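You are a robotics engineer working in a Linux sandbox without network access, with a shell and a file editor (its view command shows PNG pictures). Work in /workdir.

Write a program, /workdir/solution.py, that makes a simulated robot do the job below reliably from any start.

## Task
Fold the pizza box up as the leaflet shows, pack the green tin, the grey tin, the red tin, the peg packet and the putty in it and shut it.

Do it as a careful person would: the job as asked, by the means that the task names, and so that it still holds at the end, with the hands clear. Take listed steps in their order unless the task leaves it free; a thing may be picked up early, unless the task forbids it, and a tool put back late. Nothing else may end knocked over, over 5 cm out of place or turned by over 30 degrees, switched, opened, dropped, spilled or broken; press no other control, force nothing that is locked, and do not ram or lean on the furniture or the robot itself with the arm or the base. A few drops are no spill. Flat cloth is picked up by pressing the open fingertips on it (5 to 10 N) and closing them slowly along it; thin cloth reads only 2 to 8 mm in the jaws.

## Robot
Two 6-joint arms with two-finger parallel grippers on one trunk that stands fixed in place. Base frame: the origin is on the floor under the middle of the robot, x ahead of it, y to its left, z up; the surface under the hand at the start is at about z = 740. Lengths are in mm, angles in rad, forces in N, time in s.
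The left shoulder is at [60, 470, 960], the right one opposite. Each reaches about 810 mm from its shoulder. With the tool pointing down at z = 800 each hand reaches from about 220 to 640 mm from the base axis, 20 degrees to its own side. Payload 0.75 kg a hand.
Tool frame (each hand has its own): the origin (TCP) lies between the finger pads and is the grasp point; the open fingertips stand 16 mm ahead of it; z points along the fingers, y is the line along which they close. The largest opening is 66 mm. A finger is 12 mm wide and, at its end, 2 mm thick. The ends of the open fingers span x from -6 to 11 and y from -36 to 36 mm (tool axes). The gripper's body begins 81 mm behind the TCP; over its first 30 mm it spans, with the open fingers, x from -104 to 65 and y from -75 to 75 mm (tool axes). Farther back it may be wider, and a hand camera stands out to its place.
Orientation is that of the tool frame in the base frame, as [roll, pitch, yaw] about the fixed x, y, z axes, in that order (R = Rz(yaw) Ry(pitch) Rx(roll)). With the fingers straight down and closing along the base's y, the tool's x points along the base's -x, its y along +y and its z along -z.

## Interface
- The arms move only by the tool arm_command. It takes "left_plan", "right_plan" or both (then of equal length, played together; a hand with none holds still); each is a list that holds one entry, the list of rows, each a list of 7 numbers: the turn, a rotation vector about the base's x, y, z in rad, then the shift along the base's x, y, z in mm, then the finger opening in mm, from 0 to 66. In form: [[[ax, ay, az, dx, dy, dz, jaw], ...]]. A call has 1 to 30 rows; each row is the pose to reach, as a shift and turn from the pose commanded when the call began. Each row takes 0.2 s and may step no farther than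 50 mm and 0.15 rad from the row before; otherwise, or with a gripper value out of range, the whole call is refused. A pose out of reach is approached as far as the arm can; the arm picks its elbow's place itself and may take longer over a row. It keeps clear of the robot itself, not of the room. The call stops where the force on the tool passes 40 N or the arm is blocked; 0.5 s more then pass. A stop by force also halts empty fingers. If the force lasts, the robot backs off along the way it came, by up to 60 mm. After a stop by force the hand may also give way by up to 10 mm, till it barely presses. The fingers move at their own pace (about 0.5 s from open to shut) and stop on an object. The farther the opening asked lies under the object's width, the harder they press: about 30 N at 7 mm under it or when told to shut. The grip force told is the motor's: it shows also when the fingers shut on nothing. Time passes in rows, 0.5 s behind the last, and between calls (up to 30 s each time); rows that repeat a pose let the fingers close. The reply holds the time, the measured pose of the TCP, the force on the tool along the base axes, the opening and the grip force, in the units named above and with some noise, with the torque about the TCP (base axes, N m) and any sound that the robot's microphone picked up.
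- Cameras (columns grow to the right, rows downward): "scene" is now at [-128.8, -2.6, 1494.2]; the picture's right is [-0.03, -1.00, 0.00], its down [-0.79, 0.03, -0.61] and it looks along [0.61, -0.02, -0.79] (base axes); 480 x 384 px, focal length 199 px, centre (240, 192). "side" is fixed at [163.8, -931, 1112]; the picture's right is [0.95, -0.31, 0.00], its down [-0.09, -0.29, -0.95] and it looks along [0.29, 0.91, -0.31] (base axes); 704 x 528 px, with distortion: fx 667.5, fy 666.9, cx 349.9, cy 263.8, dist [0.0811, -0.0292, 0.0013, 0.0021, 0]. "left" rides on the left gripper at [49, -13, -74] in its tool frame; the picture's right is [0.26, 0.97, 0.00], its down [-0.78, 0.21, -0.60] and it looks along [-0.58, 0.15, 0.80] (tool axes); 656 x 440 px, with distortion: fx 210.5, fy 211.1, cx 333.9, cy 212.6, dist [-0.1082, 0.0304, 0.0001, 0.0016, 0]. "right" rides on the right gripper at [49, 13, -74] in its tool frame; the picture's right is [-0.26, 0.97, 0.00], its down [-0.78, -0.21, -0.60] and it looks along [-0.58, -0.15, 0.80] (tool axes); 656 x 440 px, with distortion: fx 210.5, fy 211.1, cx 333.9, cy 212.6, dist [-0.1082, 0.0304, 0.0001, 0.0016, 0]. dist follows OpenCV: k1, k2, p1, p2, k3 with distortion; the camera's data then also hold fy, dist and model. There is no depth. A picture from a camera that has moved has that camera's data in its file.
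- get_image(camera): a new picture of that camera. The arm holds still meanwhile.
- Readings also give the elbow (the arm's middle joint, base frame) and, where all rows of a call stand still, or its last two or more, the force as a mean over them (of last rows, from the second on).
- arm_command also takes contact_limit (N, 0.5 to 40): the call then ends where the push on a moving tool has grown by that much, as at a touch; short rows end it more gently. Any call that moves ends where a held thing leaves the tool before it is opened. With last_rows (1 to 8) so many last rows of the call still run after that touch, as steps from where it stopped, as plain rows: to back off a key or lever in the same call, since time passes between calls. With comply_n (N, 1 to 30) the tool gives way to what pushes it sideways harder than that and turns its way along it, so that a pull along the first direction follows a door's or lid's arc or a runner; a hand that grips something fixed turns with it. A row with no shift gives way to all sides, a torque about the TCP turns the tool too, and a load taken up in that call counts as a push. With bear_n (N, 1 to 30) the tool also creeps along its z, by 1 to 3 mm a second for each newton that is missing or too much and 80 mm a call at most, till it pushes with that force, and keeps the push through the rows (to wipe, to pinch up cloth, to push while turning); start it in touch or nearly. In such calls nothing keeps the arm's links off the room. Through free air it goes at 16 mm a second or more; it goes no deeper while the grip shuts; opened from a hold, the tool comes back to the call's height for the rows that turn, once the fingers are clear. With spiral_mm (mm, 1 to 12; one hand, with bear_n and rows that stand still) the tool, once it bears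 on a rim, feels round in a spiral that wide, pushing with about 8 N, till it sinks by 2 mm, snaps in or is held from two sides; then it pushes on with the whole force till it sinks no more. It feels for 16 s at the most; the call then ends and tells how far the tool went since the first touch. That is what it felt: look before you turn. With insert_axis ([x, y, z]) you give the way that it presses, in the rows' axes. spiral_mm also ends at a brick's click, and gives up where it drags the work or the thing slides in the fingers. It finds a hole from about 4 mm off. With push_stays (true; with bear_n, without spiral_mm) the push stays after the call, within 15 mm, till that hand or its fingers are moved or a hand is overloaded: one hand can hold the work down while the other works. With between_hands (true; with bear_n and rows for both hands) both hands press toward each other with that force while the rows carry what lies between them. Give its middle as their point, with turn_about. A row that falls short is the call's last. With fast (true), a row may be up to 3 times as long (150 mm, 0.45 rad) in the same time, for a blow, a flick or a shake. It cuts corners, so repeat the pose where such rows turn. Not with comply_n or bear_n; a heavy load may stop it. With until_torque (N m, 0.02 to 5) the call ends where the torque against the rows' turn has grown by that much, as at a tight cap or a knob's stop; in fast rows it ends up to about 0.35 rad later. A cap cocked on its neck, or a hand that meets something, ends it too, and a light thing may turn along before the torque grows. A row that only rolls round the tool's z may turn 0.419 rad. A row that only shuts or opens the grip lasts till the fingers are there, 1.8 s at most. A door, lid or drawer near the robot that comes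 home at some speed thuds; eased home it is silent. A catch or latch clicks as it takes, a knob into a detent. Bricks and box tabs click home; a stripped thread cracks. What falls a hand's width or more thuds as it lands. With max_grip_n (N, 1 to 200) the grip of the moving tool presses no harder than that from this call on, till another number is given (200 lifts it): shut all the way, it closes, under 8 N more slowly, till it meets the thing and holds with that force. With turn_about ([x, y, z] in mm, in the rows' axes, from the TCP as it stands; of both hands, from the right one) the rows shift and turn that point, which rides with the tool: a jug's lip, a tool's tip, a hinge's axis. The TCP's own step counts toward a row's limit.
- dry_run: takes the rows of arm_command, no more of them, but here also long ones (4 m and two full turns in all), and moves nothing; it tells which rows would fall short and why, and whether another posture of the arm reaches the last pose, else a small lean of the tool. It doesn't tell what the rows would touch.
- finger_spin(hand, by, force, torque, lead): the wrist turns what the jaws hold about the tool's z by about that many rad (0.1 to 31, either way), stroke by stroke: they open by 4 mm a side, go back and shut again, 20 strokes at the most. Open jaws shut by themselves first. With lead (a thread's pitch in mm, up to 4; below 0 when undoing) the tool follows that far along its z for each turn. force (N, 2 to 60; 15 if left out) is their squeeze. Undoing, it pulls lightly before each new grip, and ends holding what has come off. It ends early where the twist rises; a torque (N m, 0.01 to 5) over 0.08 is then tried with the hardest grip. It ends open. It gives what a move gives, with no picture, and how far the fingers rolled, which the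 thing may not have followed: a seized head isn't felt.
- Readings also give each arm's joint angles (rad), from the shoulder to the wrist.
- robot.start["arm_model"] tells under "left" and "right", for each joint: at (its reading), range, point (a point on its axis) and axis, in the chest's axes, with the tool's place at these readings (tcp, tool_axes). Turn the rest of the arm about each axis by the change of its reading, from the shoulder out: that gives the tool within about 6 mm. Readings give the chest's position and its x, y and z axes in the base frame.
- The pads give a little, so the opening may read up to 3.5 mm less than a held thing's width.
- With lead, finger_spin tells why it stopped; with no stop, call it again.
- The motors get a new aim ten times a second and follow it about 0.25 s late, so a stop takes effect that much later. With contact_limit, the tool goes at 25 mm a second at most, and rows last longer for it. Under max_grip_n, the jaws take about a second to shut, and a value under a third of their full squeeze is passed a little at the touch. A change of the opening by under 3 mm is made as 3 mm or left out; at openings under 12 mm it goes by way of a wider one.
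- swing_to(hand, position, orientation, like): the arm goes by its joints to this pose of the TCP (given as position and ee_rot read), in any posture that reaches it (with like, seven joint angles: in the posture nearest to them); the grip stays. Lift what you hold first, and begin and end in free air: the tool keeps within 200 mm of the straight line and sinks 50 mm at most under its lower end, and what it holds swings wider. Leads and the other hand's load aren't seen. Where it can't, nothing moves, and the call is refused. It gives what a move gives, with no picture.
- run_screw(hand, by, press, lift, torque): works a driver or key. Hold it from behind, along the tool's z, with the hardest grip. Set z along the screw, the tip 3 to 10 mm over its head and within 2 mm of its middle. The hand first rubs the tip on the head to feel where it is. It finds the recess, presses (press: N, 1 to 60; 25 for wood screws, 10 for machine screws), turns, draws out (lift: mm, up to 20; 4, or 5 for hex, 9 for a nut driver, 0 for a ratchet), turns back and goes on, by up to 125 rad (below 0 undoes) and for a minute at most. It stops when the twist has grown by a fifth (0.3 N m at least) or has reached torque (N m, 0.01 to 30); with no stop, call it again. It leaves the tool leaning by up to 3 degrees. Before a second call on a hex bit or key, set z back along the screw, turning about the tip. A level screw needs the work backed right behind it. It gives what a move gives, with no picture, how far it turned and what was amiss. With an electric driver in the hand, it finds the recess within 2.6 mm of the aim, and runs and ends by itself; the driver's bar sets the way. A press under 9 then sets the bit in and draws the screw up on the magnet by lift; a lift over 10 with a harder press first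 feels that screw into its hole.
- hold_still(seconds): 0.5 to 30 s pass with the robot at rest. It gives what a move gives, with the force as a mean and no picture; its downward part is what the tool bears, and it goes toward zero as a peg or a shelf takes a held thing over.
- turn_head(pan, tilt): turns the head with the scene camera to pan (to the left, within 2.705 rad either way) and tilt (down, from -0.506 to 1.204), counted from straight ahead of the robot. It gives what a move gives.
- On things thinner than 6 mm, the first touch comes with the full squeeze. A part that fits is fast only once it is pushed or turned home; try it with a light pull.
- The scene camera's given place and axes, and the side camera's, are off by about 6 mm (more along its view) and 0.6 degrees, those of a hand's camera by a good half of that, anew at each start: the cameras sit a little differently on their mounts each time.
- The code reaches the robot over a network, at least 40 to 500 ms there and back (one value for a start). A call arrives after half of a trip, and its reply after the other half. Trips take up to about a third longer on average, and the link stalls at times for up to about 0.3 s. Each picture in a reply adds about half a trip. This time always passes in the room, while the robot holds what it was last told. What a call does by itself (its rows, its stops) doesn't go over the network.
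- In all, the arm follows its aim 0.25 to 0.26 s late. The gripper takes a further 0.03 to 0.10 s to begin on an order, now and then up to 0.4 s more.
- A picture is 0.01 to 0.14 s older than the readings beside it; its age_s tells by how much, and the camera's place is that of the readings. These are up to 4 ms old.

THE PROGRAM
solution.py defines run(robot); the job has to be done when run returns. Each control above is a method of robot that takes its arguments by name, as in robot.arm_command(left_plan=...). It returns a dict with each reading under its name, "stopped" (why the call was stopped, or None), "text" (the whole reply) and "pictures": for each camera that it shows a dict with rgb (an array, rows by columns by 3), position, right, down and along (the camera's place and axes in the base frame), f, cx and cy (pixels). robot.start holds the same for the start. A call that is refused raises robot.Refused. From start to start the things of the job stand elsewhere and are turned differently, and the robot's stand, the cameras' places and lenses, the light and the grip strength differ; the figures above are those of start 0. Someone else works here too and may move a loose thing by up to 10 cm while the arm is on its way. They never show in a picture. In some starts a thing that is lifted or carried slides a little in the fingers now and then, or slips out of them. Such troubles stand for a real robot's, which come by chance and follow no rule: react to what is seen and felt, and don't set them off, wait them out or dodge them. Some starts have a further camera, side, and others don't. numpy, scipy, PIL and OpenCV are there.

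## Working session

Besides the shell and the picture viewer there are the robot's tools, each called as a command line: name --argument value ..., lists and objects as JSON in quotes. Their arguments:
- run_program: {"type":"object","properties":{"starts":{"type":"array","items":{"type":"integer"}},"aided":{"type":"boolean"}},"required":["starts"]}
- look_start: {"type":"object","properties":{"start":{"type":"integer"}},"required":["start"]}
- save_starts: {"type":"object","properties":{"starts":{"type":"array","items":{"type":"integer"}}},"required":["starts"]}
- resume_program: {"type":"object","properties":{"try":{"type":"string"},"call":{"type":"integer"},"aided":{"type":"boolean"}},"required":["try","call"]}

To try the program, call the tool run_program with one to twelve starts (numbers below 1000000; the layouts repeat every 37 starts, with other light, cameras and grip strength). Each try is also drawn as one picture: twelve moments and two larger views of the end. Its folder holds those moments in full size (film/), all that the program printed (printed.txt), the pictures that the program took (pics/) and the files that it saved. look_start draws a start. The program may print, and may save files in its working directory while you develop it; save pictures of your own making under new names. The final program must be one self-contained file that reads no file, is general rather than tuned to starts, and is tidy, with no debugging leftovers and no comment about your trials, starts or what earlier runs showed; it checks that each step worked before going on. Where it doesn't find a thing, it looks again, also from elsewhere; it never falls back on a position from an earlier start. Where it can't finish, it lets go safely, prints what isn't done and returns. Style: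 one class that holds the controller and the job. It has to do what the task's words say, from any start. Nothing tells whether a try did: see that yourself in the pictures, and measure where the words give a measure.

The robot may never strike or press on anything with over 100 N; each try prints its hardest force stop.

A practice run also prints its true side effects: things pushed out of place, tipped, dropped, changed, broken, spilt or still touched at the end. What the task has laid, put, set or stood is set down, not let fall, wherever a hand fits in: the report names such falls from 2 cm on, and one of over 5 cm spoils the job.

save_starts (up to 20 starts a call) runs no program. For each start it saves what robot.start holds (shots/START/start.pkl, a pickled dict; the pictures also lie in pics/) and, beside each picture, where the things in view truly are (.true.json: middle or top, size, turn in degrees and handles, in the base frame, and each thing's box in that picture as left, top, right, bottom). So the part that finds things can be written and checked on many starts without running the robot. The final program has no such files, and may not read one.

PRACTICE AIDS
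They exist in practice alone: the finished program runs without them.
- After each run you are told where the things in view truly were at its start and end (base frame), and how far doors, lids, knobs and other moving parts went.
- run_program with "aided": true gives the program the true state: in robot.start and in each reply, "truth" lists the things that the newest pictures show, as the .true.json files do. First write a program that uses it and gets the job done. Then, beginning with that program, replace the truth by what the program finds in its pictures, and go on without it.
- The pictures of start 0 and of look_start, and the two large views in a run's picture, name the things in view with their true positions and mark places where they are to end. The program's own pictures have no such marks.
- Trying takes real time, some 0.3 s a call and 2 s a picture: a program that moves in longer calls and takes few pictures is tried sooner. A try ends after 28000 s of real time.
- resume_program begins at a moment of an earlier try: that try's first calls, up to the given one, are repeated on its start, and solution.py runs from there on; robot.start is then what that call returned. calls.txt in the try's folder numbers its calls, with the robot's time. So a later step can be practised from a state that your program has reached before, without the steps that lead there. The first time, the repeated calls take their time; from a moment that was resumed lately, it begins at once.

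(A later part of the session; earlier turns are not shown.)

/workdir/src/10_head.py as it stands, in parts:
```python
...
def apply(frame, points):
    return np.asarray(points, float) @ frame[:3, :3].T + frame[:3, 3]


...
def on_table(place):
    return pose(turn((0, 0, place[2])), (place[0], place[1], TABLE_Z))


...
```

resume_program --try "047_start2" --call 198 --aided true

```text
start 2: the program ran to its end; ended at 568 s after 23 calls; force stops 0; side effects: none; picture: runs/050_start2/film.png
truly, at the start (base frame, mm): pizza box middle [361.0, -26.0, 741.0], turned -178.0 degrees; green tin middle [562.0, 15.0, 752.0], turned 104.0 degrees; pizza box inside top [361.0, -28.0, 743.0], turned -178.0 degrees; grey tin middle [579.0, 99.0, 752.0], turned 154.0 degrees; red tin middle [635.0, 72.0, 752.0], turned 96.0 degrees; peg packet middle [601.0, -87.0, 749.0], turned 168.0 degrees; putty middle [592.0, -183.0, 750.0], turned 64.0 degrees; pizza box inner wall middle [354.0, 156.0, 741.0], turned to -0.0 degrees (shut 90.0, open 0.0); pizza box wall top middle [355.0, 127.0, 741.0], turned to -0.0 degrees (shut 90.0, open 0.0); pizza box front wall middle [356.0, 97.0, 741.0], turned to -0.0 degrees (shut 90.0, open 0.0); pizza box right front ear middle [238.0, 92.0, 741.0], turned to -0.0 degrees (shut 90.0, open 0.0); pizza box back wall middle [366.0, -149.0, 741.0], turned to -0.0 degrees (shut 90.0, open 0.0); pizza box right back ear middle [248.0, -153.0, 741.0], turned to 0.0 degrees (shut 90.0, open 0.0); pizza box left front ear middle [474.0, 101.0, 741.0], turned to -0.0 degrees (shut 90.0, open 0.0); pizza box right side middle [243.0, -31.0, 741.0], turned to 0.0 degrees (shut 90.0, open 0.0); pizza box lid middle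 [371.0, -267.0, 741.0], turned to 0.0 degrees (shut 90.0, open 0.0)
truly, at the end (base frame, mm): pizza box middle [395.0, -9.0, 741.0], turned -178.0 degrees; green tin middle [562.0, 15.0, 752.0], turned 104.0 degrees; grey tin middle [579.0, 99.0, 752.0], turned 154.0 degrees; red tin middle [635.0, 72.0, 752.0], turned 96.0 degrees; peg packet middle [601.0, -87.0, 749.0], turned 168.0 degrees; putty middle [592.0, -183.0, 750.0], turned 64.0 degrees; pizza box wall top middle [392.0, 84.0, 795.0], turned to 82.1 degrees (shut 90.0, open 0.0); pizza box front wall middle [391.0, 87.0, 768.0], turned to 89.5 degrees (shut 90.0, open 0.0); pizza box inner wall middle [392.0, 80.0, 769.0], turned to 97.1 degrees (shut 90.0, open 0.0); pizza box lid flap middle [392.0, 76.0, 766.0], turned to 86.0 degrees (shut 90.0, open 0.0); pizza box lid middle [395.0, -16.0, 791.0], turned to 93.9 degrees (shut 90.0, open 0.0); pizza box back wall middle [398.0, -107.0, 768.0], turned to 88.0 degrees (shut 90.0, open 0.0); pizza box right back ear middle [336.0, -105.0, 768.0], turned to 89.5 degrees (shut 90.0, open 0.0); pizza box left lid wing middle [482.0, -10.0, 770.0], turned to 88.3 degrees (shut 90.0, open 0.0); pizza box left side middle [486.0, -6.0, 768.0], turned to 89.6 degrees (shut 90.0, open 0.0); pizza box right lid wing middle [308.0, -16.0, 770.0], turned to 89.6 degrees (shut 90.0, open 0.0)
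truly, parts that move: pizza box inner wall turns from 90 (shut) to 0 (open) degrees: -0 at the start, -0 to 97.4 on the way, 97.1 at the end; pizza box wall top turns from 90 (shut) to 0 (open) degrees: -0 at the start, -0 to 82.1 on the way, 82.1 at the end; pizza box front wall turns from 90 (shut) to 0 (open) degrees: -0 at the start, -0 to 89.5 on the way, 89.5 at the end; pizza box right front ear turns from 90 (shut) to 0 (open) degrees: -0 at the start, -0 to -0 on the way, -0 at the end; pizza box back wall turns from 90 (shut) to 0 (open) degrees: -0 at the start, -0 to 90.5 on the way, 88 at the end; pizza box right back ear turns from 90 (shut) to 0 (open) degrees: 0 at the start, 0 to 90.1 on the way, 89.5 at the end; pizza box left front ear turns from 90 (shut) to 0 (open) degrees: -0 at the start, -0 to 89.6 on the way, 89.6 at the end; pizza box right side turns from 90 (shut) to 0 (open) degrees: 0 at the start, 0 to 89.6 on the way, 89.6 at the end
```

```bash
cd /workdir; ./o | cut -c1-220; W=1500 python3 dev/sheet.py - side,scene,left 152-999 4 -180,160,120
```

```text
== /workdir/runs/050_start2
[203] up L [ 0.1 91.6 40.2] e[ 0.1  0.1 -1.8] g22 f[0 1 8] R [  0.6 -76.3  69.3] e[ 0.6  0.7 -0.7] g66 f[-4 -5  4] | FBE=90 NBE=90 back=91 flap=69 lid=56
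[204] left away R [  0.5 -75.8  68.9] e[ 0.5  1.1 -1.1] g66 f[-4 -4  3] |
[206] down R [  0.3 -71.6  61.3] e[ 0.3 -0.2  0.9] g66 f[-3 -4  4] | lid=65
[207] tuck L [  1.1  93.1 111.3] e[ 1.1 -0.4 -0.1] g0 f[-4  3  2] R [  0.4 -71.3  61. ] e[0.4 0.1 0.6] g66 f[-4 -4  4] | lid=66
[208] tuck L [  1.6  89.  106.3] e[1.6 0.  0. ] g0 f[-4  4  3] R [  0.4 -71.2  60.8] e[0.4 0.2 0.4] g66 f[-4 -4  3] | back=90 flap=79
[209] tuck L [  1.3  81.4 101. ] e[ 1.3  0.1 -0.6] g0 f[-5  6  3] R [  0.5 -71.1  60.5] e[0.5 0.3 0.1] g66 f[-3 -4  2] | flap=99 lid=67
[210] tuck L [  1.5  70.7 100.4] e[ 1.5 -0.3  0.5] g0 f[-4  7  3] R [  0.6 -71.1  60.5] e[0.6 0.4 0.1] g66 f[-4 -4  4] | flap=122
[211] in L [-0.1 75.6 79.2] e[-0.1 -1.5  0.3] g0 f[1 1 2] R [  0.9 -69.6  54.4] e[ 0.9 -0.1 -0.4] g66 f[-4 -6  8] | back=89 box=395 -13 741 y2 t0 flap=121 lid=75
[212] in L [-1.8 80.3 56.7] e[-1.8 -1.2 -0.4] g0 f[0 2 2] R [  1.3 -70.5  45.7] e[ 1.3 -2.7 -2.2] g66 f[-4 -5  8] | FBE=89 NBE=89 back=87 box=394 -13 741 y2 t0 flap=113 lid=86
[213] left away R [  0.3 -70.9  42.6] e[ 0.3 -3.1 -5.3] g66 f[-3 -3  5] | flap=90 lid=89
[214] home R [ -0.2 -70.   36.6] e[-0.2 -2.8 -1.7] g66 f[-7 -7 15] | FBE=90 NBE=90 back=89 box=393 -14 741 y2 t0 flap=87 lid=93
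[215] home R [ -0.2 -70.   36.6] e[-0.2 -2.8 -1.7] g66 f[-7 -7 15] | box=394 -13 741 y2 t0
[217] free R [  1.3 -68.3 129.3] e[ 1.3 -1.2 -0.7] g66 f[ 0 -1 -3] | back=88 box=395 -9 741 y2 t0 flap=86 lid=94
[221] later R [  1.3 -68.3 129.3] e[ 1.3 -1.2 -0.7] g66 f[ 0 -1 -3] |
real 114
```

View /workdir/tmp/a.png

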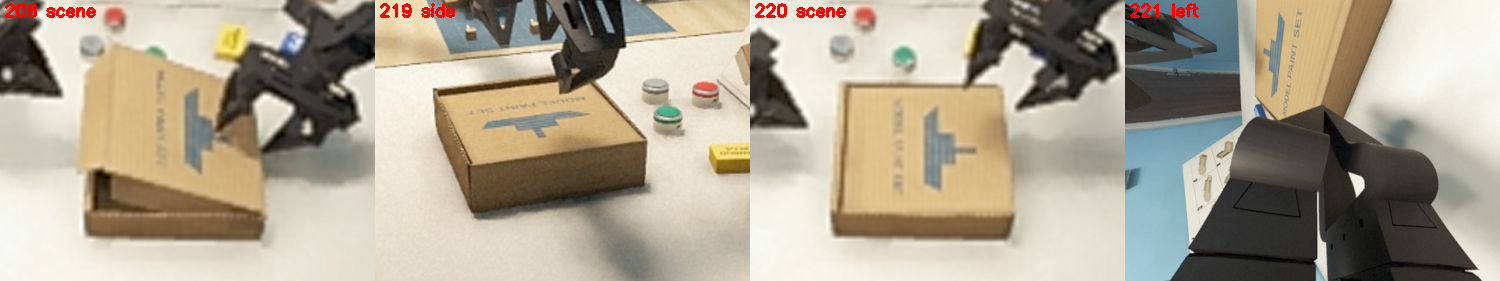

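```bash
cd /workdir; cp -r src tmp/src_ctx4_a; cat > tmp/lay2.py <<'E'
import json,glob,numpy as np,cv2,sys
sys.path.insert(0,'dev')
from devkit import *
ims=[]
C={'green tin':(0,160,0),'grey tin':(120,120,120),'red tin':(0,0,220),'peg packet':(0,200,230),'putty':(220,80,0)}
far=[]
for s in range(20):
    T={}; O=[]
    for f in glob.glob(f'shots/{s}/pics/*.true.json'):
        for t in json.load(open(f)):
            T[t['name']]=t
            if not t['name'].startswith('pizza') and t['name'] not in C and 'centre' in t: O.append(t)
    im=np.full((210,330,3),255,np.uint8); k=1/3
    px=lambda p:np.int32(np.stack([(420-np.asarray(p)[...,1])*k,(760-np.asarray(p)[...,0])*k],-1))
    b=T['pizza box']; B=on_table([*b['centre'][:2],np.radians(b['yaw']-180)])
    for P in PANELS.values():
        cv2.fillPoly(im,[px(apply(B,np.c_[P.outline,0*P.outline[:,0]]))],(150,200,230))
    for P in PANELS.values(): cv2.polylines(im,[px(P.outline+(395,-12))],1,(170,170,170))
    for t in O: cv2.circle(im,tuple(map(int,px(t['centre']))),2,(0,0,0),-1)
    for n,c in C.items():
        t=T.get(n)
        if not t: continue
        far.append((round(min(np.hypot(t['centre'][0]-60,t['centre'][1]-y) for y in(470,-470))),s,n,t['centre'][:2]))
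        if 'tin' in n: cv2.circle(im,tuple(map(int,px(t['centre']))),5,c,-1)
        else: cv2.fillPoly(im,[px(cv2.boxPoints((t['centre'][:2],t['size'][:2],t['yaw'])))],c)
    cv2.putText(im,str(s),(300,20),0,.6,(0,0,0)); im[-1]=0; im[:,-1]=0; ims.append(im)
    P=np.array([T[n]['centre'][:2] for n in C if n in T]); D=np.linalg.norm(P[:,None]-P,axis=2)+np.eye(len(P))*999; print(s,D.min().round(),len(P),{tuple(T[n]['size']) for n in C if n in T}-{(33,33,24),(53,36,18),(58,34,20)},end='; ')
cv2.imwrite('tmp/a.png',np.vstack([np.hstack(ims[i:i+4]) for i in range(0,20,4)]))
print(sorted(far)[::-1][:12])
E
python3 tmp/lay2.py
```

```text
Traceback (most recent call last):
  File "/workdir/tmp/lay2.py", line 11, in <module>
    T[t['name']]=t
      ~^^^^^^^^
TypeError: string indices must be integers, not 'str'
```

View /workdir/tmp/a.png

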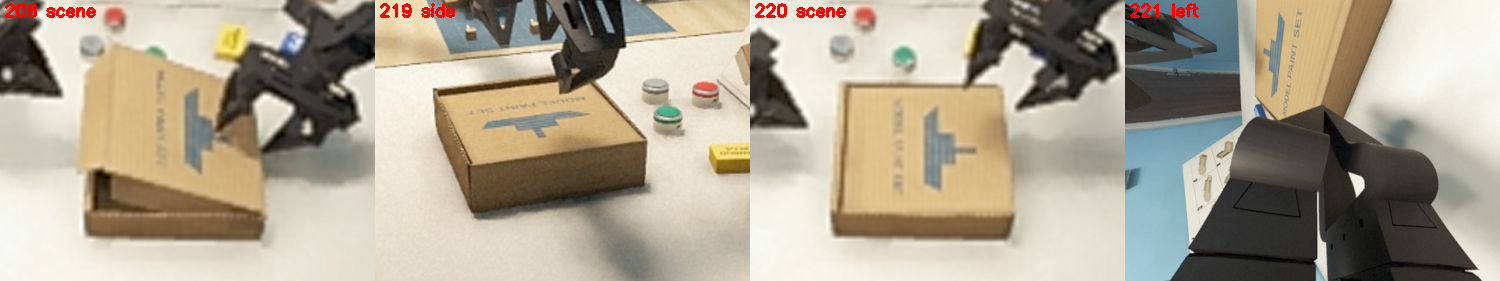

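```bash
cd /workdir && ls && cat src/10_head.py && cat src/20_ctrl.py
```

```text
dev
geo.py
lay.py
o
pics
runs
shots
show.py
solution.py
src
start0
tmp
"""Fold a pizza box from its flat blank, pack five things into it and shut it."""

import re
from types import SimpleNamespace

import cv2
import numpy as np
from scipy.ndimage import map_coordinates
from scipy.spatial.transform import Rotation

# ---------------------------------------------------------------- the robot
HANDS = {"left": 1, "right": -1}
JOINTS = [0, 1, 3, 4, 5, 6]
TABLE_Z = 740.0
STAND_X, STAND_Z = 179.0, 833.0
TIP = np.array([3.0, 0.0, 16.0])
TIP_CORNERS = np.array([[5.3, -33.3, -0.3], [5.3, 33.3, -0.3]])
TIP_HALF = 5.3
OPEN = 66.0
UP = np.array([0.0, 0.0, 1.0])
DOWN = np.diag([-1.0, 1.0, -1.0])
ROW_TIME = 0.2

# Joint lag in rad: sag per unit of gravity load, and friction without and with that load.
LINK_WEIGHTS = np.array([0.8, 0.35, 1.0])
SAG = np.array([0.0, 24.8, 26.3, 74.0, 49.0, 0.0]) / 1000
FRICTION = np.array([4.9, 1.2, 6.0, 2.2, 2.0, 5.0]) / 1000
LOAD_FRICTION = np.array([0.0, 14.5, 3.7, 9.0, 9.0, 0.0]) / 1000
STIFFNESS = np.array([90, 265, 227, 78, 80, 20]) * 1000.0  # N mm per rad

# Spread of what is calibrated: joint zeros, shift and tilt of an arm's foot, camera mount.
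ARM_SPREAD = np.array([.015, .012, .012, .045, .045, .045, 8, 8, 5, .003, .003,
                       2.5, 2.5, 3, .004, .004, .004])
CAMERA_SPREAD = np.array([5, 5, 8, .008, .008, .008])

# ---------------------------------------------------------------- the box
# Box frame: origin on the table under the middle of the floor, u across the blank away from
# the robot, v toward the front wall, w up.
CARD = 2.8
SIDE_U, WALL_V, EAR_V, WALL_H = 91.5, 96.6, 93.2, 53.0
TOP_V, INNER_V, INNER_END_V = 149.6, 156.3, 206.3
WING_U, WING_END_U, FLAP_V, FLAP_END_V = 86.9, 131.5, 332.6, 378.0


def mirrored(half):
    return half + [(-u, v) for u, v in reversed(half)]


def make_panels():
    """Each panel's parent, a point and the direction of its crease, and its flat outline."""
    table = {
        "floor": (None, (0, 0), (1, 0), mirrored([(SIDE_U, WALL_V), (SIDE_U, -WALL_V)])),
        "front": ("floor", (0, WALL_V), (1, 0), mirrored([(92.5, TOP_V), (92.5, WALL_V)])),
        "top": ("front", (0, TOP_V), (1, 0), mirrored([(88.7, INNER_V), (88.7, TOP_V)])),
        "inner": ("top", (0, INNER_V), (1, 0), mirrored(
            [(33, INNER_END_V), (34, 209.2), (67, 209.2), (68, INNER_END_V), (86, INNER_END_V),
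             (88.5, INNER_V)])),
        "back": ("floor", (0, -WALL_V), (-1, 0), mirrored([(90, -WALL_V), (90, -TOP_V)])),
        "lid": ("back", (0, -TOP_V), (-1, 0), mirrored([(WING_U, -TOP_V), (WING_U, -FLAP_V)])),
        "flap": ("lid", (0, -FLAP_V), (-1, 0), mirrored([(82.3, -FLAP_V), (70.2, -FLAP_END_V)])),
    }
    for name, s in (("far", 1), ("near", -1)):
        side = [(SIDE_U, EAR_V), (144.4, EAR_V), (144.4, -EAR_V), (SIDE_U, -EAR_V)]
        front_ear = [(94, EAR_V), (94, 152), (132.4, 152), (142.3, 133.5), (142.3, EAR_V)]
        back_ear = [(142.3, -EAR_V), (142.3, -134), (132.6, -153.4), (94, -153.4), (94, -EAR_V)]
        wing = [(WING_U, -157.7), (98.4, -160.9), (107.7, -168.2), (116.8, -179.5),
                (124.1, -191.5), (WING_END_U, -207.7), (WING_END_U, -309.8), (WING_U, -327.6)]
        for part, parent, point, axis, outline in (
                ("side", "floor", (SIDE_U, 0), (0, -s), side),
                ("front ear", name + " side", (118, EAR_V), (1, 0), front_ear),
                ("back ear", name + " side", (118, -EAR_V), (-1, 0), back_ear),
                ("wing", "lid", (WING_U, -241), (0, -s), wing)):
            table[f"{name} {part}"] = (parent, (s * point[0], point[1]), axis,
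                                       [(s * u, v) for u, v in outline[::s]])
    return {name: SimpleNamespace(parent=parent, point=np.array([*point, CARD / 2]),
                                  axis=np.array([*axis, 0.0]), outline=np.array(outline, float))
            for name, (parent, point, axis, outline) in table.items()}


PANELS = make_panels()


# ---------------------------------------------------------------- geometry
def unit(vector):
    vector = np.asarray(vector, float)
    return vector / (np.linalg.norm(vector, axis=-1, keepdims=True) + 1e-12)


def turn(vector):
    return cv2.Rodrigues(np.asarray(vector, float))[0]


def turn_vector(rotation):
    return Rotation.from_matrix(rotation).as_rotvec()


def turn_deg(axis, degrees):
    return turn(unit(axis) * np.radians(degrees))


def pose(rotation=None, position=(0, 0, 0)):
    result = np.eye(4)
    if rotation is not None:
        result[:3, :3] = rotation
    result[:3, 3] = position
    return result


def inverse(frame):
    return pose(frame[:3, :3].T, -frame[:3, :3].T @ frame[:3, 3])


def apply(frame, points):
    return np.asarray(points, float) @ frame[:3, :3].T + frame[:3, 3]


def about(rotation, point):
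    return pose(rotation, point - rotation @ point)


def shifted(frame, shift):
    return pose(frame[:3, :3], frame[:3, 3] + shift)


def cos(degrees):
    return np.cos(np.radians(degrees))


def sin(degrees):
    return np.sin(np.radians(degrees))


def tool(yaw=0.0, lean_u=0.0, lean_v=0.0):
    """A hand's rotation: rolled by yaw, the wrist leaning toward +v, then toward +u (degrees)."""
    lean = turn_deg((0, 1, 0), lean_u) @ turn_deg((-1, 0, 0), lean_v)
    return lean @ turn_deg(UP, yaw) @ DOWN


def stop(position, rotation, jaw=0.0, push=(0, 0, 0), finger=(0, 0, 0)):
    """A waypoint. The position is that of the middle between the fingertips, or else that of
    the lowest inner corner of the fingertip which lies in the direction `finger`."""
    side = np.sign(np.round(rotation[:, 1] @ finger, 3))
    corner = (np.clip(-60 * rotation[2, 0], -TIP_HALF, TIP_HALF) * np.any(finger), side * jaw / 2, 0)
    return SimpleNamespace(pose=pose(rotation, position - rotation @ corner), jaw=float(jaw),
                           push=np.array(push, float))


def carried(frame, waypoint):
    return SimpleNamespace(pose=frame @ waypoint.pose, jaw=waypoint.jaw,
                           push=frame[:3, :3] @ waypoint.push)


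def on_table(place):
    return pose(turn((0, 0, place[2])), (place[0], place[1], TABLE_Z))


def panel_frames(angles):
    """For each panel the map from flat-blank coordinates to the box frame."""
    frames = {None: np.eye(4)}
    for name, panel in PANELS.items():
        fold = about(turn_deg(panel.axis, angles.get(name, 0.0)), panel.point)
        frames[name] = frames[panel.parent] @ fold
    del frames[None]
    return frames


def within(outline, points):
    """Which of the 2D points lie inside the polygon."""
    x, y = points[..., 0, None], points[..., 1, None]
    a, b = outline, np.roll(outline, -1, axis=0)
    cross = a[:, 0] + (y - a[:, 1]) * (b[:, 0] - a[:, 0]) / (b[:, 1] - a[:, 1] + 1e-9)
    return (((a[:, 1] > y) != (b[:, 1] > y)) & (x < cross)).sum(-1) % 2 == 1


def on_blank(points):
    return np.any([within(panel.outline, points) for panel in PANELS.values()], axis=0)


def rim(outline, step=3.0):
    """Points along a clockwise outline, with their outward normals."""
    points, normals = [], []
    for a, b in zip(outline, np.roll(outline, -1, axis=0)):
        length, along = np.linalg.norm(b - a), unit(b - a)
        for t in np.linspace(2, length - 2, int(length / step)) if length > 6 else ():
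            points.append([*(a + along * t), CARD / 2])
            normals.append([-along[1], along[0], 0])
    return np.array(points), np.array(normals)


def blank_rim():
    parts = [rim(panel.outline) for panel in PANELS.values()]
    points, normals = (np.vstack(part) for part in zip(*parts))
    free = ~on_blank(points + 5 * normals) & ~on_blank(points + normals)
    return points[free], normals[free]


BLANK_RIM = blank_rim()


# ---------------------------------------------------------------- pictures
def camera_mount(hand):
    """The hand camera's nominal pose in the fingertip frame."""
    s = HANDS[hand]
    along = unit([-0.577, 0.1528 * s, 0.802])
    right = unit([0.256 * s, 0.9667, 0.0])
    return pose(np.c_[right, np.cross(along, right), along], [48.7, -12.87 * s, -74.9] - TIP)


def project(view, camera, points):
    """Pixels of the points, and whether they lie in the picture."""
    local = (points - camera[:3, 3]) @ camera[:3, :3]
    ahead = local[..., 2] > 0.36 * np.linalg.norm(local, axis=-1)
    depth = np.where(ahead, local[..., 2], 1e6)
    x, y = local[..., 0] / depth, local[..., 1] / depth
    k1, k2, p1, p2, k3 = view.dist
    r2 = x * x + y * y
    gain = 1 + r2 * (k1 + r2 * (k2 + r2 * k3))
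    column = (x * gain + 2 * p1 * x * y + p2 * (r2 + 2 * x * x)) * view.lens[0, 0] + view.lens[0, 2]
    row = (y * gain + p1 * (r2 + 2 * y * y) + 2 * p2 * x * y) * view.lens[1, 1] + view.lens[1, 2]
    height, width = view.light.shape
    seen = ahead & (column > 3) & (column < width - 4) & (row > 3) & (row < height - 4)
    return np.stack([column, row], axis=-1), seen


def sight_lines(view, camera, pixels):
    pixels = np.asarray(pixels, float).reshape(-1, 1, 2)
    flat = cv2.undistortPointsIter(pixels, view.lens, view.dist, None, None, (3, 40, 1e-5))
    return np.c_[flat.reshape(-1, 2), np.ones(len(flat))] @ camera[:3, :3].T


def sample(image, pixels):
    return map_coordinates(image, [pixels[..., 1], pixels[..., 0]], order=1, mode="nearest")


def image_normals(view, camera, points, normals, tangents):
    """Pixels of points on an edge, the edge's outward normals there, and which are in view."""
    pixels, seen = project(view, camera, points)
    along = project(view, camera, points + tangents)[0] - pixels
    across = unit(np.stack([along[:, 1], -along[:, 0]], axis=1))
    outward = project(view, camera, points + normals)[0] - pixels
    return pixels, across * np.sign((outward * across).sum(1))[:, None], seen


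def strongest_step(strength, offsets, reach):
    """For each row of edge strengths, the sub-pixel offset of its best peak and the peak."""
    rows = np.arange(len(strength))
    best = 3 + np.argmax(strength[:, 3:-3] * np.exp(-0.5 * (offsets[3:-3] / reach) ** 2), axis=1)
    near = best[:, None] + np.arange(-3, 4)
    peak = strength[rows, best]
    weight = np.maximum(strength[rows[:, None], near] - 0.4 * peak[:, None], 0) + 1e-9
    return (weight * offsets[near]).sum(1) / weight.sum(1), peak


class Setback(Exception):
    """A step did not go as planned."""


class PizzaBoxJob:
    """The controller of both arms, their perception, and the job itself."""

    def __init__(self, robot):
        self.robot = robot
        self.reply = robot.start
        self.arms = {hand: self.make_arm(hand) for hand in HANDS}
        self.errors = {name: np.zeros(len(ARM_SPREAD if name in HANDS else CAMERA_SPREAD))
                       for name in robot.start["pictures"]}
        self.place = np.zeros(3)
        self.angles = {name: 0.0 for name in PANELS}
        self.sounds = []
        for hand in HANDS:
            self.resync(hand)

    # ------------------------------------------------------------ kinematics
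    def make_arm(self, hand):
        model = self.reply["arm_model"][hand]
        points = np.array(model["point"])[JOINTS] + np.round(self.reply["chest position"])
        upper = points[2] - points[1]
        forward = np.cross(model["axis"][1], (0, 0, 1))
        return SimpleNamespace(
            shoulder=points[1], upper=np.linalg.norm(upper),
            kink=np.arctan2(upper @ forward, upper[2]) - model["at"][1],
            fore=np.linalg.norm(points[4] - points[2]),
            hand=TIP + (0, 0, np.linalg.norm(np.subtract(model["tcp"], model["point"][5]))),
            limits=np.array(model["range"])[JOINTS], sense=-HANDS[hand], jaw=OPEN,
            joints=None, command=None, drift=np.zeros(6), trim=np.zeros(6), push=np.zeros(3))

    def chain(self, hand, joints):
        """Fingertip pose, joint places and joint axes of the nominal arm."""
        arm, q = self.arms[hand], joints
        waist = turn((0, 0, arm.sense * q[0]))
        fore = waist @ turn((0, q[1] + q[2] - np.pi / 2, 0)) @ turn((arm.sense * q[3], 0, 0))
        end = fore @ turn((0, q[4], 0)) @ turn((arm.sense * q[5], 0, 0)) @ turn((0, np.pi / 2, 0))
        lift = q[1] + arm.kink
        elbow = arm.shoulder + waist @ (np.sin(lift), 0, np.cos(lift)) * arm.upper
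        wrist = elbow + fore[:, 0] * arm.fore
        places = np.array([arm.shoulder, arm.shoulder, elbow, wrist, wrist, wrist])
        axes = np.array([arm.sense * waist[:, 2], waist[:, 1], waist[:, 1],
                         arm.sense * fore[:, 0], fore[:, 1], arm.sense * end[:, 2]])
        return pose(end, wrist + end @ arm.hand), places, axes

    def nominal_joints(self, hand, target):
        """Joint angles of the nominal arm for a fingertip pose, elbow up and wrist down."""
        arm = self.arms[hand]
        x, y, z = target[:3, 3] - target[:3, :3] @ arm.hand - arm.shoulder
        span = min(np.linalg.norm([x, y, z]), arm.upper + arm.fore - 0.01)
        a, b = arm.upper, arm.fore
        lift = np.arctan2(np.hypot(x, y), z) - np.arccos((a * a + span ** 2 - b * b) / (2 * a * span))
        bend = np.pi - np.arccos((a * a + b * b - span ** 2) / (2 * a * b))
        heading = np.arctan2(y, x)
        fore = turn((0, 0, heading)) @ turn((0, lift + bend - np.pi / 2, 0))
        rest = fore.T @ target[:3, :3] @ turn((0, -np.pi / 2, 0))
        return np.array([arm.sense * heading, lift - arm.kink, bend + arm.kink,
                         arm.sense * np.arctan2(rest[1, 0], -rest[2, 0]),
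                         np.arccos(np.clip(rest[0, 0], -1, 1)),
                         arm.sense * np.arctan2(rest[0, 1], rest[0, 2])])

    def foot_error(self, hand):
        error = self.errors[hand]
        return shifted(about(turn((*error[9:11], 0)), self.arms[hand].shoulder), error[6:9])

    def tip_at(self, hand, joints):
        """Where the fingertips truly are at these joint readings."""
        return self.foot_error(hand) @ self.chain(hand, joints + self.errors[hand][:6])[0]

    def joints_for(self, hand, target):
        nominal = self.nominal_joints(hand, inverse(self.foot_error(hand)) @ target)
        return nominal - self.errors[hand][:6]

    def slack(self, hand, target):
        """How far (rad) the pose keeps the joints from their limits and singular postures."""
        joints, limits = self.joints_for(hand, target), self.arms[hand].limits
        return min(*(joints - limits[:, 0] - 0.08), *(limits[:, 1] - 0.08 - joints),
                   joints[2] - 0.62, joints[4] - 0.25)

    def read_joints(self, hand):
        rotation = Rotation.from_euler("xyz", self.reply[hand + "_ee_rot"]).as_matrix()
        return self.nominal_joints(
            hand, pose(rotation, self.reply[hand + "_position"] + rotation @ TIP))

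    def tip(self, hand):
        """Where the fingertips have got to."""
        return self.tip_at(hand, self.read_joints(hand))

    def lag(self, hand):
        """How far the fingertips are from where they were sent, in the box's axes."""
        return (self.tip(hand) - self.aim(hand))[:3, 3] @ self.box()[:3, :3]

    def aim(self, hand):
        """Where the fingertips were last sent."""
        return self.tip_at(hand, self.arms[hand].joints)

    def command_for(self, hand, joints, drift):
        """The TCP command that lands the soft arm on these joints when they move as in drift."""
        frame, places, axes = self.chain(hand, joints)
        masses = np.array([places[2], places[4], places[4] + 100 * frame[:3, 2]])
        levers = np.cross(masses[None] - places[:, None], (0, 0, -0.001))
        moments = np.einsum("jmk,jk->jm", levers, axes)
        moments[3:, 0] = 0
        load = moments @ LINK_WEIGHTS
        sent = joints - SAG * load + drift * (FRICTION + LOAD_FRICTION * np.abs(load))
        sent += self.arms[hand].trim + self.strain(hand, joints)
        return self.chain(hand, sent)[0] @ pose(None, -TIP)

    def strain(self, hand, joints):
        """How far the joints must be overdriven for the fingertips to push as wanted."""
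        frame, places, axes = self.chain(hand, joints)
        return np.cross(axes, frame[:3, 3] - places) @ self.arms[hand].push / STIFFNESS

    # ------------------------------------------------------------ motion
    def resync(self, hand):
        """Take the command from the readings, where it isn't known."""
        arm = self.arms[hand]
        arm.joints, arm.drift, arm.trim = self.read_joints(hand), np.zeros(6), np.zeros(6)
        arm.push = np.zeros(3)
        arm.command = self.command_for(hand, arm.joints, arm.drift)

    def anchor(self, hand):
        """Command the hand to where it is, so that its command is known again."""
        self.resync(hand)
        self.swing(hand, self.tip(hand))

    def swing(self, hand, target):
        """Go to a pose in free air by an absolute command, so that the command is known."""
        arm = self.arms[hand]
        joints = self.joints_for(hand, target)
        drift = np.clip((joints - arm.joints) / 0.02, -1, 1)
        command = self.command_for(hand, joints, drift)
        self.reply = self.robot.swing_to(
            hand=hand, position=command[:3, 3].tolist(),
            orientation=Rotation.from_matrix(command[:3, :3]).as_euler("xyz").tolist(),
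            like=np.insert(joints, 2, 0.0).tolist())
        arm.joints, arm.drift, arm.command = joints, drift, command

    def between(self, hand, start, end):
        """A function for the poses from start to end; the wrist rolls the way that it can."""
        normal = np.cross(start[:3, 2], end[:3, 2])
        lean = unit(normal) * np.arctan2(np.linalg.norm(normal), start[:3, 2] @ end[:3, 2])
        roll = turn_vector((turn(lean) @ start[:3, :3]).T @ end[:3, :3])[2]
        wrist = self.joints_for(hand, end)[5] - self.joints_for(hand, start)[5]
        roll += 2 * np.pi * round((self.arms[hand].sense * wrist - roll) / (2 * np.pi))
        shift = end[:3, 3] - start[:3, 3]

        def at(t):
            return pose(turn(lean * t) @ start[:3, :3] @ turn((0, 0, roll * t)),
                        start[:3, 3] + shift * t)
        return at, np.linalg.norm(shift), np.hypot(np.linalg.norm(lean), roll)

    def last_stop(self, hand):
        arm = self.arms[hand]
        return SimpleNamespace(pose=self.aim(hand), jaw=arm.jaw, push=arm.push)

    def move(self, paths, speed=150.0, frame=None, **options):
        """Lead the hands through their waypoints, which are given in the box frame unless another
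        frame is named. Two hands keep step waypoint by waypoint."""
        frame = self.box() if frame is None else frame
        stops = {hand: [self.last_stop(hand)] + [carried(frame, point) for point in path]
                 for hand, path in paths.items()}
        rows = {hand: [] for hand in paths}
        for k in range(max(map(len, stops.values())) - 1):
            ends = {hand: (path + path[-1:] * (k + 1))[k:k + 2] for hand, path in stops.items()}
            legs, count = {}, 0.01
            for hand, (a, b) in ends.items():
                legs[hand], length, angle = self.between(hand, a.pose, b.pose)
                count = max(count, (length + abs(b.jaw - a.jaw) / 4) / (speed * ROW_TIME),
                            angle / np.clip(speed / 500, 0.04, 0.12),
                            np.linalg.norm(b.push - a.push) / 3)
            for t in np.linspace(0, 1, int(np.ceil(count - 0.001)) + 1)[1:]:
                for hand, (a, b) in ends.items():
                    rows[hand].append(SimpleNamespace(
                        pose=legs[hand](t), jaw=a.jaw + (b.jaw - a.jaw) * t,
                        push=a.push + (b.push - a.push) * t))
        # The jaws answer about a row sooner than the arm does, so they are told a row later.
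        if any(len({point.jaw for point in path}) > 1 for path in stops.values()):
            for hand, points in rows.items():
                jaws = [self.arms[hand].jaw] + [point.jaw for point in points]
                rows[hand] = [SimpleNamespace(pose=point.pose, jaw=jaw, push=point.push)
                              for point, jaw in zip(points + points[-1:], jaws)]
        return self.play(rows, **options)

    def plan(self, hand, points):
        """The rows of one call for these waypoints (base frame)."""
        arm, rows = self.arms[hand], []
        origin = arm.command
        for point in points:
            before = arm.joints + self.strain(hand, arm.joints)
            arm.joints = self.joints_for(hand, point.pose)
            arm.push, arm.jaw = point.push, float(np.clip(point.jaw, 0, OPEN))
            step = arm.joints + self.strain(hand, arm.joints) - before
            arm.drift = np.clip(arm.drift + step / 0.0005, -1, 1)
            arm.trim = arm.trim * np.exp(-np.abs(step).max() / 0.1)
            arm.command = self.command_for(hand, arm.joints, arm.drift)
            rows.append([*turn_vector(arm.command[:3, :3] @ origin[:3, :3].T).tolist(),
                         *(arm.command[:3, 3] - origin[:3, 3]).tolist(), arm.jaw])
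        return rows

    def play(self, rows, **options):
        """Send waypoints (base frame) as they are, one a row. Card that yields between the jaws
        ends a call as if it had slipped; then both hands take up where they left off."""
        if any(self.slack(hand, point.pose) < -0.2 for hand in rows for point in rows[hand]):
            raise Setback("a pose is out of reach")
        while any(rows.values()):
            plans = {hand + "_plan": [self.plan(hand, points[:30])] for hand, points in rows.items()}
            self.reply = self.robot.arm_command(**plans, **options)
            self.sounds += re.findall(r"\w+", str(self.reply.get("heard")))
            done, reason = 30, self.reply["stopped"]
            if reason:
                goals = {hand: [self.last_stop(hand)] for hand in HANDS}
                for hand in HANDS:
                    self.anchor(hand)
                row = re.search(r"row (\d+).*held thing", reason)
                if not row:
                    raise Setback(reason)
                done = int(row[1])
                goals.update({hand: points[:done][-1:] for hand, points in rows.items()})
                self.move(goals, 40, np.eye(4))
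            rows = {hand: points[done:] for hand, points in rows.items()}

    def rest(self, *hands, rows=1, **options):
        return self.play({hand: [self.last_stop(hand)] * rows for hand in hands}, **options)

    def settle(self, *hands, tolerance=0.8):
        """In free air, trim the commands until the fingertips are where they were sent."""
        for _ in range(3):
            off = [hand for hand in hands
                   if np.linalg.norm((self.tip(hand) - self.aim(hand))[:3, 3]) > tolerance]
            if not off:
                return
            for hand in off:
                arm = self.arms[hand]
                error = arm.joints - self.read_joints(hand)
                arm.trim = np.clip(arm.trim + 0.8 * error * (error * arm.drift > 0), -0.02, 0.02)
                arm.drift = np.where(np.abs(error) > 0.0007, np.sign(error), arm.drift)
            self.rest(*off)

    def grip(self, hand, jaw, **options):
        """Set the finger opening with the arm at rest; return the opening reached."""
        self.arms[hand].jaw = float(jaw)
        self.rest(hand, rows=2, **options)
        return self.reply[hand + "_finger_gap"]

    def reachable(self, hand, target, margin=0.1):
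        """The pose, leant toward the shoulder by as much as the arm needs to reach it."""
        axis = np.cross((0, 0, 1), self.arms[hand].shoulder - target[:3, 3])
        for degrees in range(0, 60, 3):
            leant = pose(turn_deg(axis, degrees) @ target[:3, :3], target[:3, 3])
            if self.joints_for(hand, leant)[2] > 0.62 + margin:
                break
        return leant
```

```bash
cd /workdir && cat src/30_vision.py && cat src/90_main.py
```

```text
    # ------------------------------------------------------------ seeing
    def make_view(self, name, picture):
        colour = cv2.GaussianBlur(np.asarray(picture["rgb"], np.float32), (0, 0), 0.7)
        total = colour.sum(2)
        tan = (colour[..., 0] - colour[..., 2]) / (total + 20)
        dark = ((total < 0.5 * np.percentile(total, 90)) & (tan < 0.1)).astype(np.uint8)
        dark = cv2.dilate(cv2.morphologyEx(dark, cv2.MORPH_OPEN, np.ones((7, 7))), np.ones((7, 7)))
        left, _, right = np.linalg.svd(np.c_[picture["right"], picture["down"], picture["along"]])
        told = pose(left @ right, picture["position"])
        joints = None
        if name in HANDS:
            joints = self.nominal_joints(name, told @ inverse(camera_mount(name)))
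        return SimpleNamespace(
            name=name, colour=colour, light=total / 3, tan=tan, dark=dark.astype(np.float32),
            told=told, joints=joints, dist=np.array(picture.get("dist", np.zeros(5)), float),
            lens=np.array([[picture["f"], 0, picture["cx"]],
                           [0, picture.get("fy", picture["f"]), picture["cy"]], [0, 0, 1]], float))

    def look(self, name):
        return self.make_view(name, self.robot.get_image(camera=name)["pictures"][name])

    def camera(self, view):
        """The calibrated pose of the camera when it took this view."""
        error = self.errors[view.name]
        mount = pose(turn(error[-3:]), error[-6:-3])
        if view.name in HANDS:
            return self.tip_at(view.name, view.joints) @ camera_mount(view.name) @ mount
        return view.told @ mount

    def box(self):
        return on_table(self.place)

    def find_blank(self, views):
        """Match the blank's shape against a plan view of card colour; tell how well it fits."""
        cell = 5.0
        x, y = np.meshgrid(np.arange(-150, 900, cell), np.arange(-750, 750, cell), indexing="ij")
        grid = np.stack([x, y, np.full_like(x, TABLE_Z + CARD)], axis=-1)
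        votes, weights = np.zeros_like(x), np.zeros_like(x)
        for view in views:
            pixels, seen = project(view, self.camera(view), grid)
            seen &= (sample(view.dark, pixels) < 0.5) & (x > STAND_X - 40)
            tan = sample(view.tan, pixels)
            table = seen & (x < 620) & (np.abs(y + 100) < 300)
            if table.sum() > 500:
                white, card = np.percentile(tan[table], [15, 85])
                weight = seen * (0.3 if view.name in HANDS else 1.0)
                votes += weight * np.clip((tan - white) / max(card - white, 0.08) * 4 - 2.6, -1, 1)
                weights += weight
        plan = (votes / np.maximum(weights, 0.5)).astype(np.float32)
        span = np.arange(-84, 85) * cell
        local = np.stack(np.meshgrid(span, span, indexing="ij"), axis=-1)
        inside = on_blank(local).astype(np.float32)
        shape = 2.5 * inside - 1.5 * cv2.dilate(inside, np.ones((13, 13)))
        best = -np.inf
        for degrees in range(-60, 61, 2):
            spin = cv2.getRotationMatrix2D((84, 84), degrees, 1)
            score = cv2.matchTemplate(plan, cv2.warpAffine(shape, spin, shape.shape), cv2.TM_CCORR)
            if score.max() > best:
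                best = score.max()
                i, j = np.unravel_index(score.argmax(), score.shape)
                self.place = np.array([x[i + 84, 0], y[0, j + 84], np.radians(degrees)])
        return best / inside.sum()

    def blank_edges(self, view, reach):
        """Points of the flat blank's rim (box frame), where the view shows them, and normals."""
        camera = inverse(self.box()) @ self.camera(view)
        points, normals = BLANK_RIM[0].copy(), BLANK_RIM[1]
        points[:, 2] = np.where(((camera[:3, 3] - points) * normals).sum(1) > 0, 0.0, CARD)
        pixels, across, seen = image_normals(view, camera, points, normals,
                                             np.cross(normals, (0, 0, 1)))
        points, pixels, across = points[seen], pixels[seen], across[seen]
        offsets = np.arange(-reach - 3, reach + 3.01, 0.5)
        line = pixels[:, None] + across[:, None] * offsets[:, None]
        tan = sample(view.tan, line)
        strength = (tan[:, :-4] - tan[:, 4:]) * (sample(view.dark, line)[:, 2:-2] < 0.5)
        offset, peak = strongest_step(strength, offsets[2:-2], reach)
        good = peak > 0.035
        return points[good], (pixels + across * offset[:, None])[good], across[good]

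    def fingertip_pixels(self, views):
        """The corners of the two open fingertips, which stay dark in all views of a hand."""
        bright = np.percentile([view.colour.max(2) for view in views], 75, axis=0)
        expected = project(views[0], camera_mount(views[0].name), TIP_CORNERS)[0]
        corners = []
        for (column, row), side in zip((expected - 25).astype(int), (-1, 1)):
            patch = cv2.resize(bright[row:row + 50, column:column + 50], None, fx=4, fy=4,
                               interpolation=cv2.INTER_CUBIC)
            dark = patch < np.percentile(patch, [3, 70]).mean()
            _, labels, stats, _ = cv2.connectedComponentsWithStats(dark.astype(np.uint8))
            ys, xs = np.nonzero(labels == 1 + stats[1:, cv2.CC_STAT_AREA].argmax())
            k = np.argmin(ys + 0.5 * side * xs)
            corners.append([column + (xs[k] - 1.5) / 4, row + (ys[k] - 2.5) / 4])
        return np.array(corners)

    def calibrate(self, views):
        """Fit the arms' and cameras' errors and the blank's place to the blank's rim in all
        views; return for each camera the number of rim points that fit and their share."""
        names = list(self.errors)
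        spread = np.concatenate([ARM_SPREAD if n in HANDS else CAMERA_SPREAD for n in names]
                                + [[200, 200, 1]])
        values = np.concatenate([self.errors[n] for n in names] + [self.place])
        ends = np.cumsum([len(self.errors[n]) for n in names])
        *parts, self.place = np.split(values, ends)
        self.errors = dict(zip(names, parts))
        *slots, place_slots = np.split(np.arange(len(values)), ends)
        slots = dict(zip(names, slots))
        prior = np.r_[np.zeros(ends[-1]), self.place]
        own = {hand: [view for view in views if view.name == hand] for hand in HANDS}
        corners = {hand: self.fingertip_pixels(own[hand]) for hand in HANDS}

        def rim_misfit(view, points, pixels, across):
            shown = project(view, inverse(self.box()) @ self.camera(view), points)[0]
            return ((shown - pixels) * across).sum(1)

        def tip_misfit(view):
            mount = inverse(self.tip_at(view.name, view.joints)) @ self.camera(view)
            return (project(view, mount, TIP_CORNERS)[0] - corners[view.name]).ravel()

        for reach in (30, 20, 12, 7, 4, 3, 3):
            terms = [(rim_misfit, (view, *self.blank_edges(
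                view, max(3, reach / 4) if view.name == "scene" else reach)), 1.0, reach / 4)
                for view in views]
            terms += [(tip_misfit, (own[hand][0],), 10.0, reach) for hand in HANDS]
            for _ in range(3):
                normal = np.diag(reach / 3 / spread ** 2)
                slope = normal @ (values - prior)
                for misfit, args, weight, scale in terms:
                    free = np.r_[slots[args[0].name], place_slots]
                    residual, columns = misfit(*args), []
                    for k in free:
                        values[k] += spread[k] * 1e-4
                        columns.append((misfit(*args) - residual) / (spread[k] * 1e-4))
                        values[k] -= spread[k] * 1e-4
                    jacobian = np.array(columns)
                    weighted = jacobian * weight / (1 + (residual / scale) ** 2) ** 1.5
                    normal[np.ix_(free, free)] += weighted @ jacobian.T
                    slope[free] += weighted @ residual
                values -= np.linalg.solve(normal, slope)
        fits = {name: np.concatenate([np.abs(misfit(*args)) < 1 for misfit, args, _, _ in terms
                                      if args[0].name == name]) for name in HANDS}
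        return {name: (int(fit.sum()), float(fit.mean())) for name, fit in fits.items()}

    def survey(self):
        """Find the blank, look at it from several postures and calibrate both arms on it."""
        views = [self.make_view(*item) for item in self.robot.start["pictures"].items()]
        self.find_blank(views)
        for hand in HANDS:
            self.swing(hand, shifted(self.tip(hand), (0, 0, -30)))
        stations = (  # v of each hand, then u, height, yaw and leans, mirrored for the right hand
            (110, -230, -10, 190, 0, -12, 10), (190, -120, 40, 130, -80, 0, 25),
            (50, -290, 70, 140, -150, 12, 30), (150, -200, 90, 90, -60, -25, 35),
            (30, -300, 0, 100, 40, -20, 25), (180, -130, -20, 120, -30, 18, 15))
        for v_left, v_right, u, height, yaw, lean_u, lean_v in stations:
            goals = {}
            for (hand, s), v in zip(HANDS.items(), (v_left, v_right)):
                position = apply(self.box(), (u, v, height))
                position[0] = max(position[0], STAND_X + 100)
                goal = self.reachable(hand, pose(tool(s * yaw, lean_u, s * lean_v), position))
                goals[hand] = [stop(position, goal[:3, :3], OPEN)] * 2
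            self.move(goals, frame=np.eye(4))
            views += [self.look(hand) for hand in HANDS]
        self.find_blank(views)
        return self.calibrate(views), views


def run(robot):
    PizzaBoxJob(robot).run()
```

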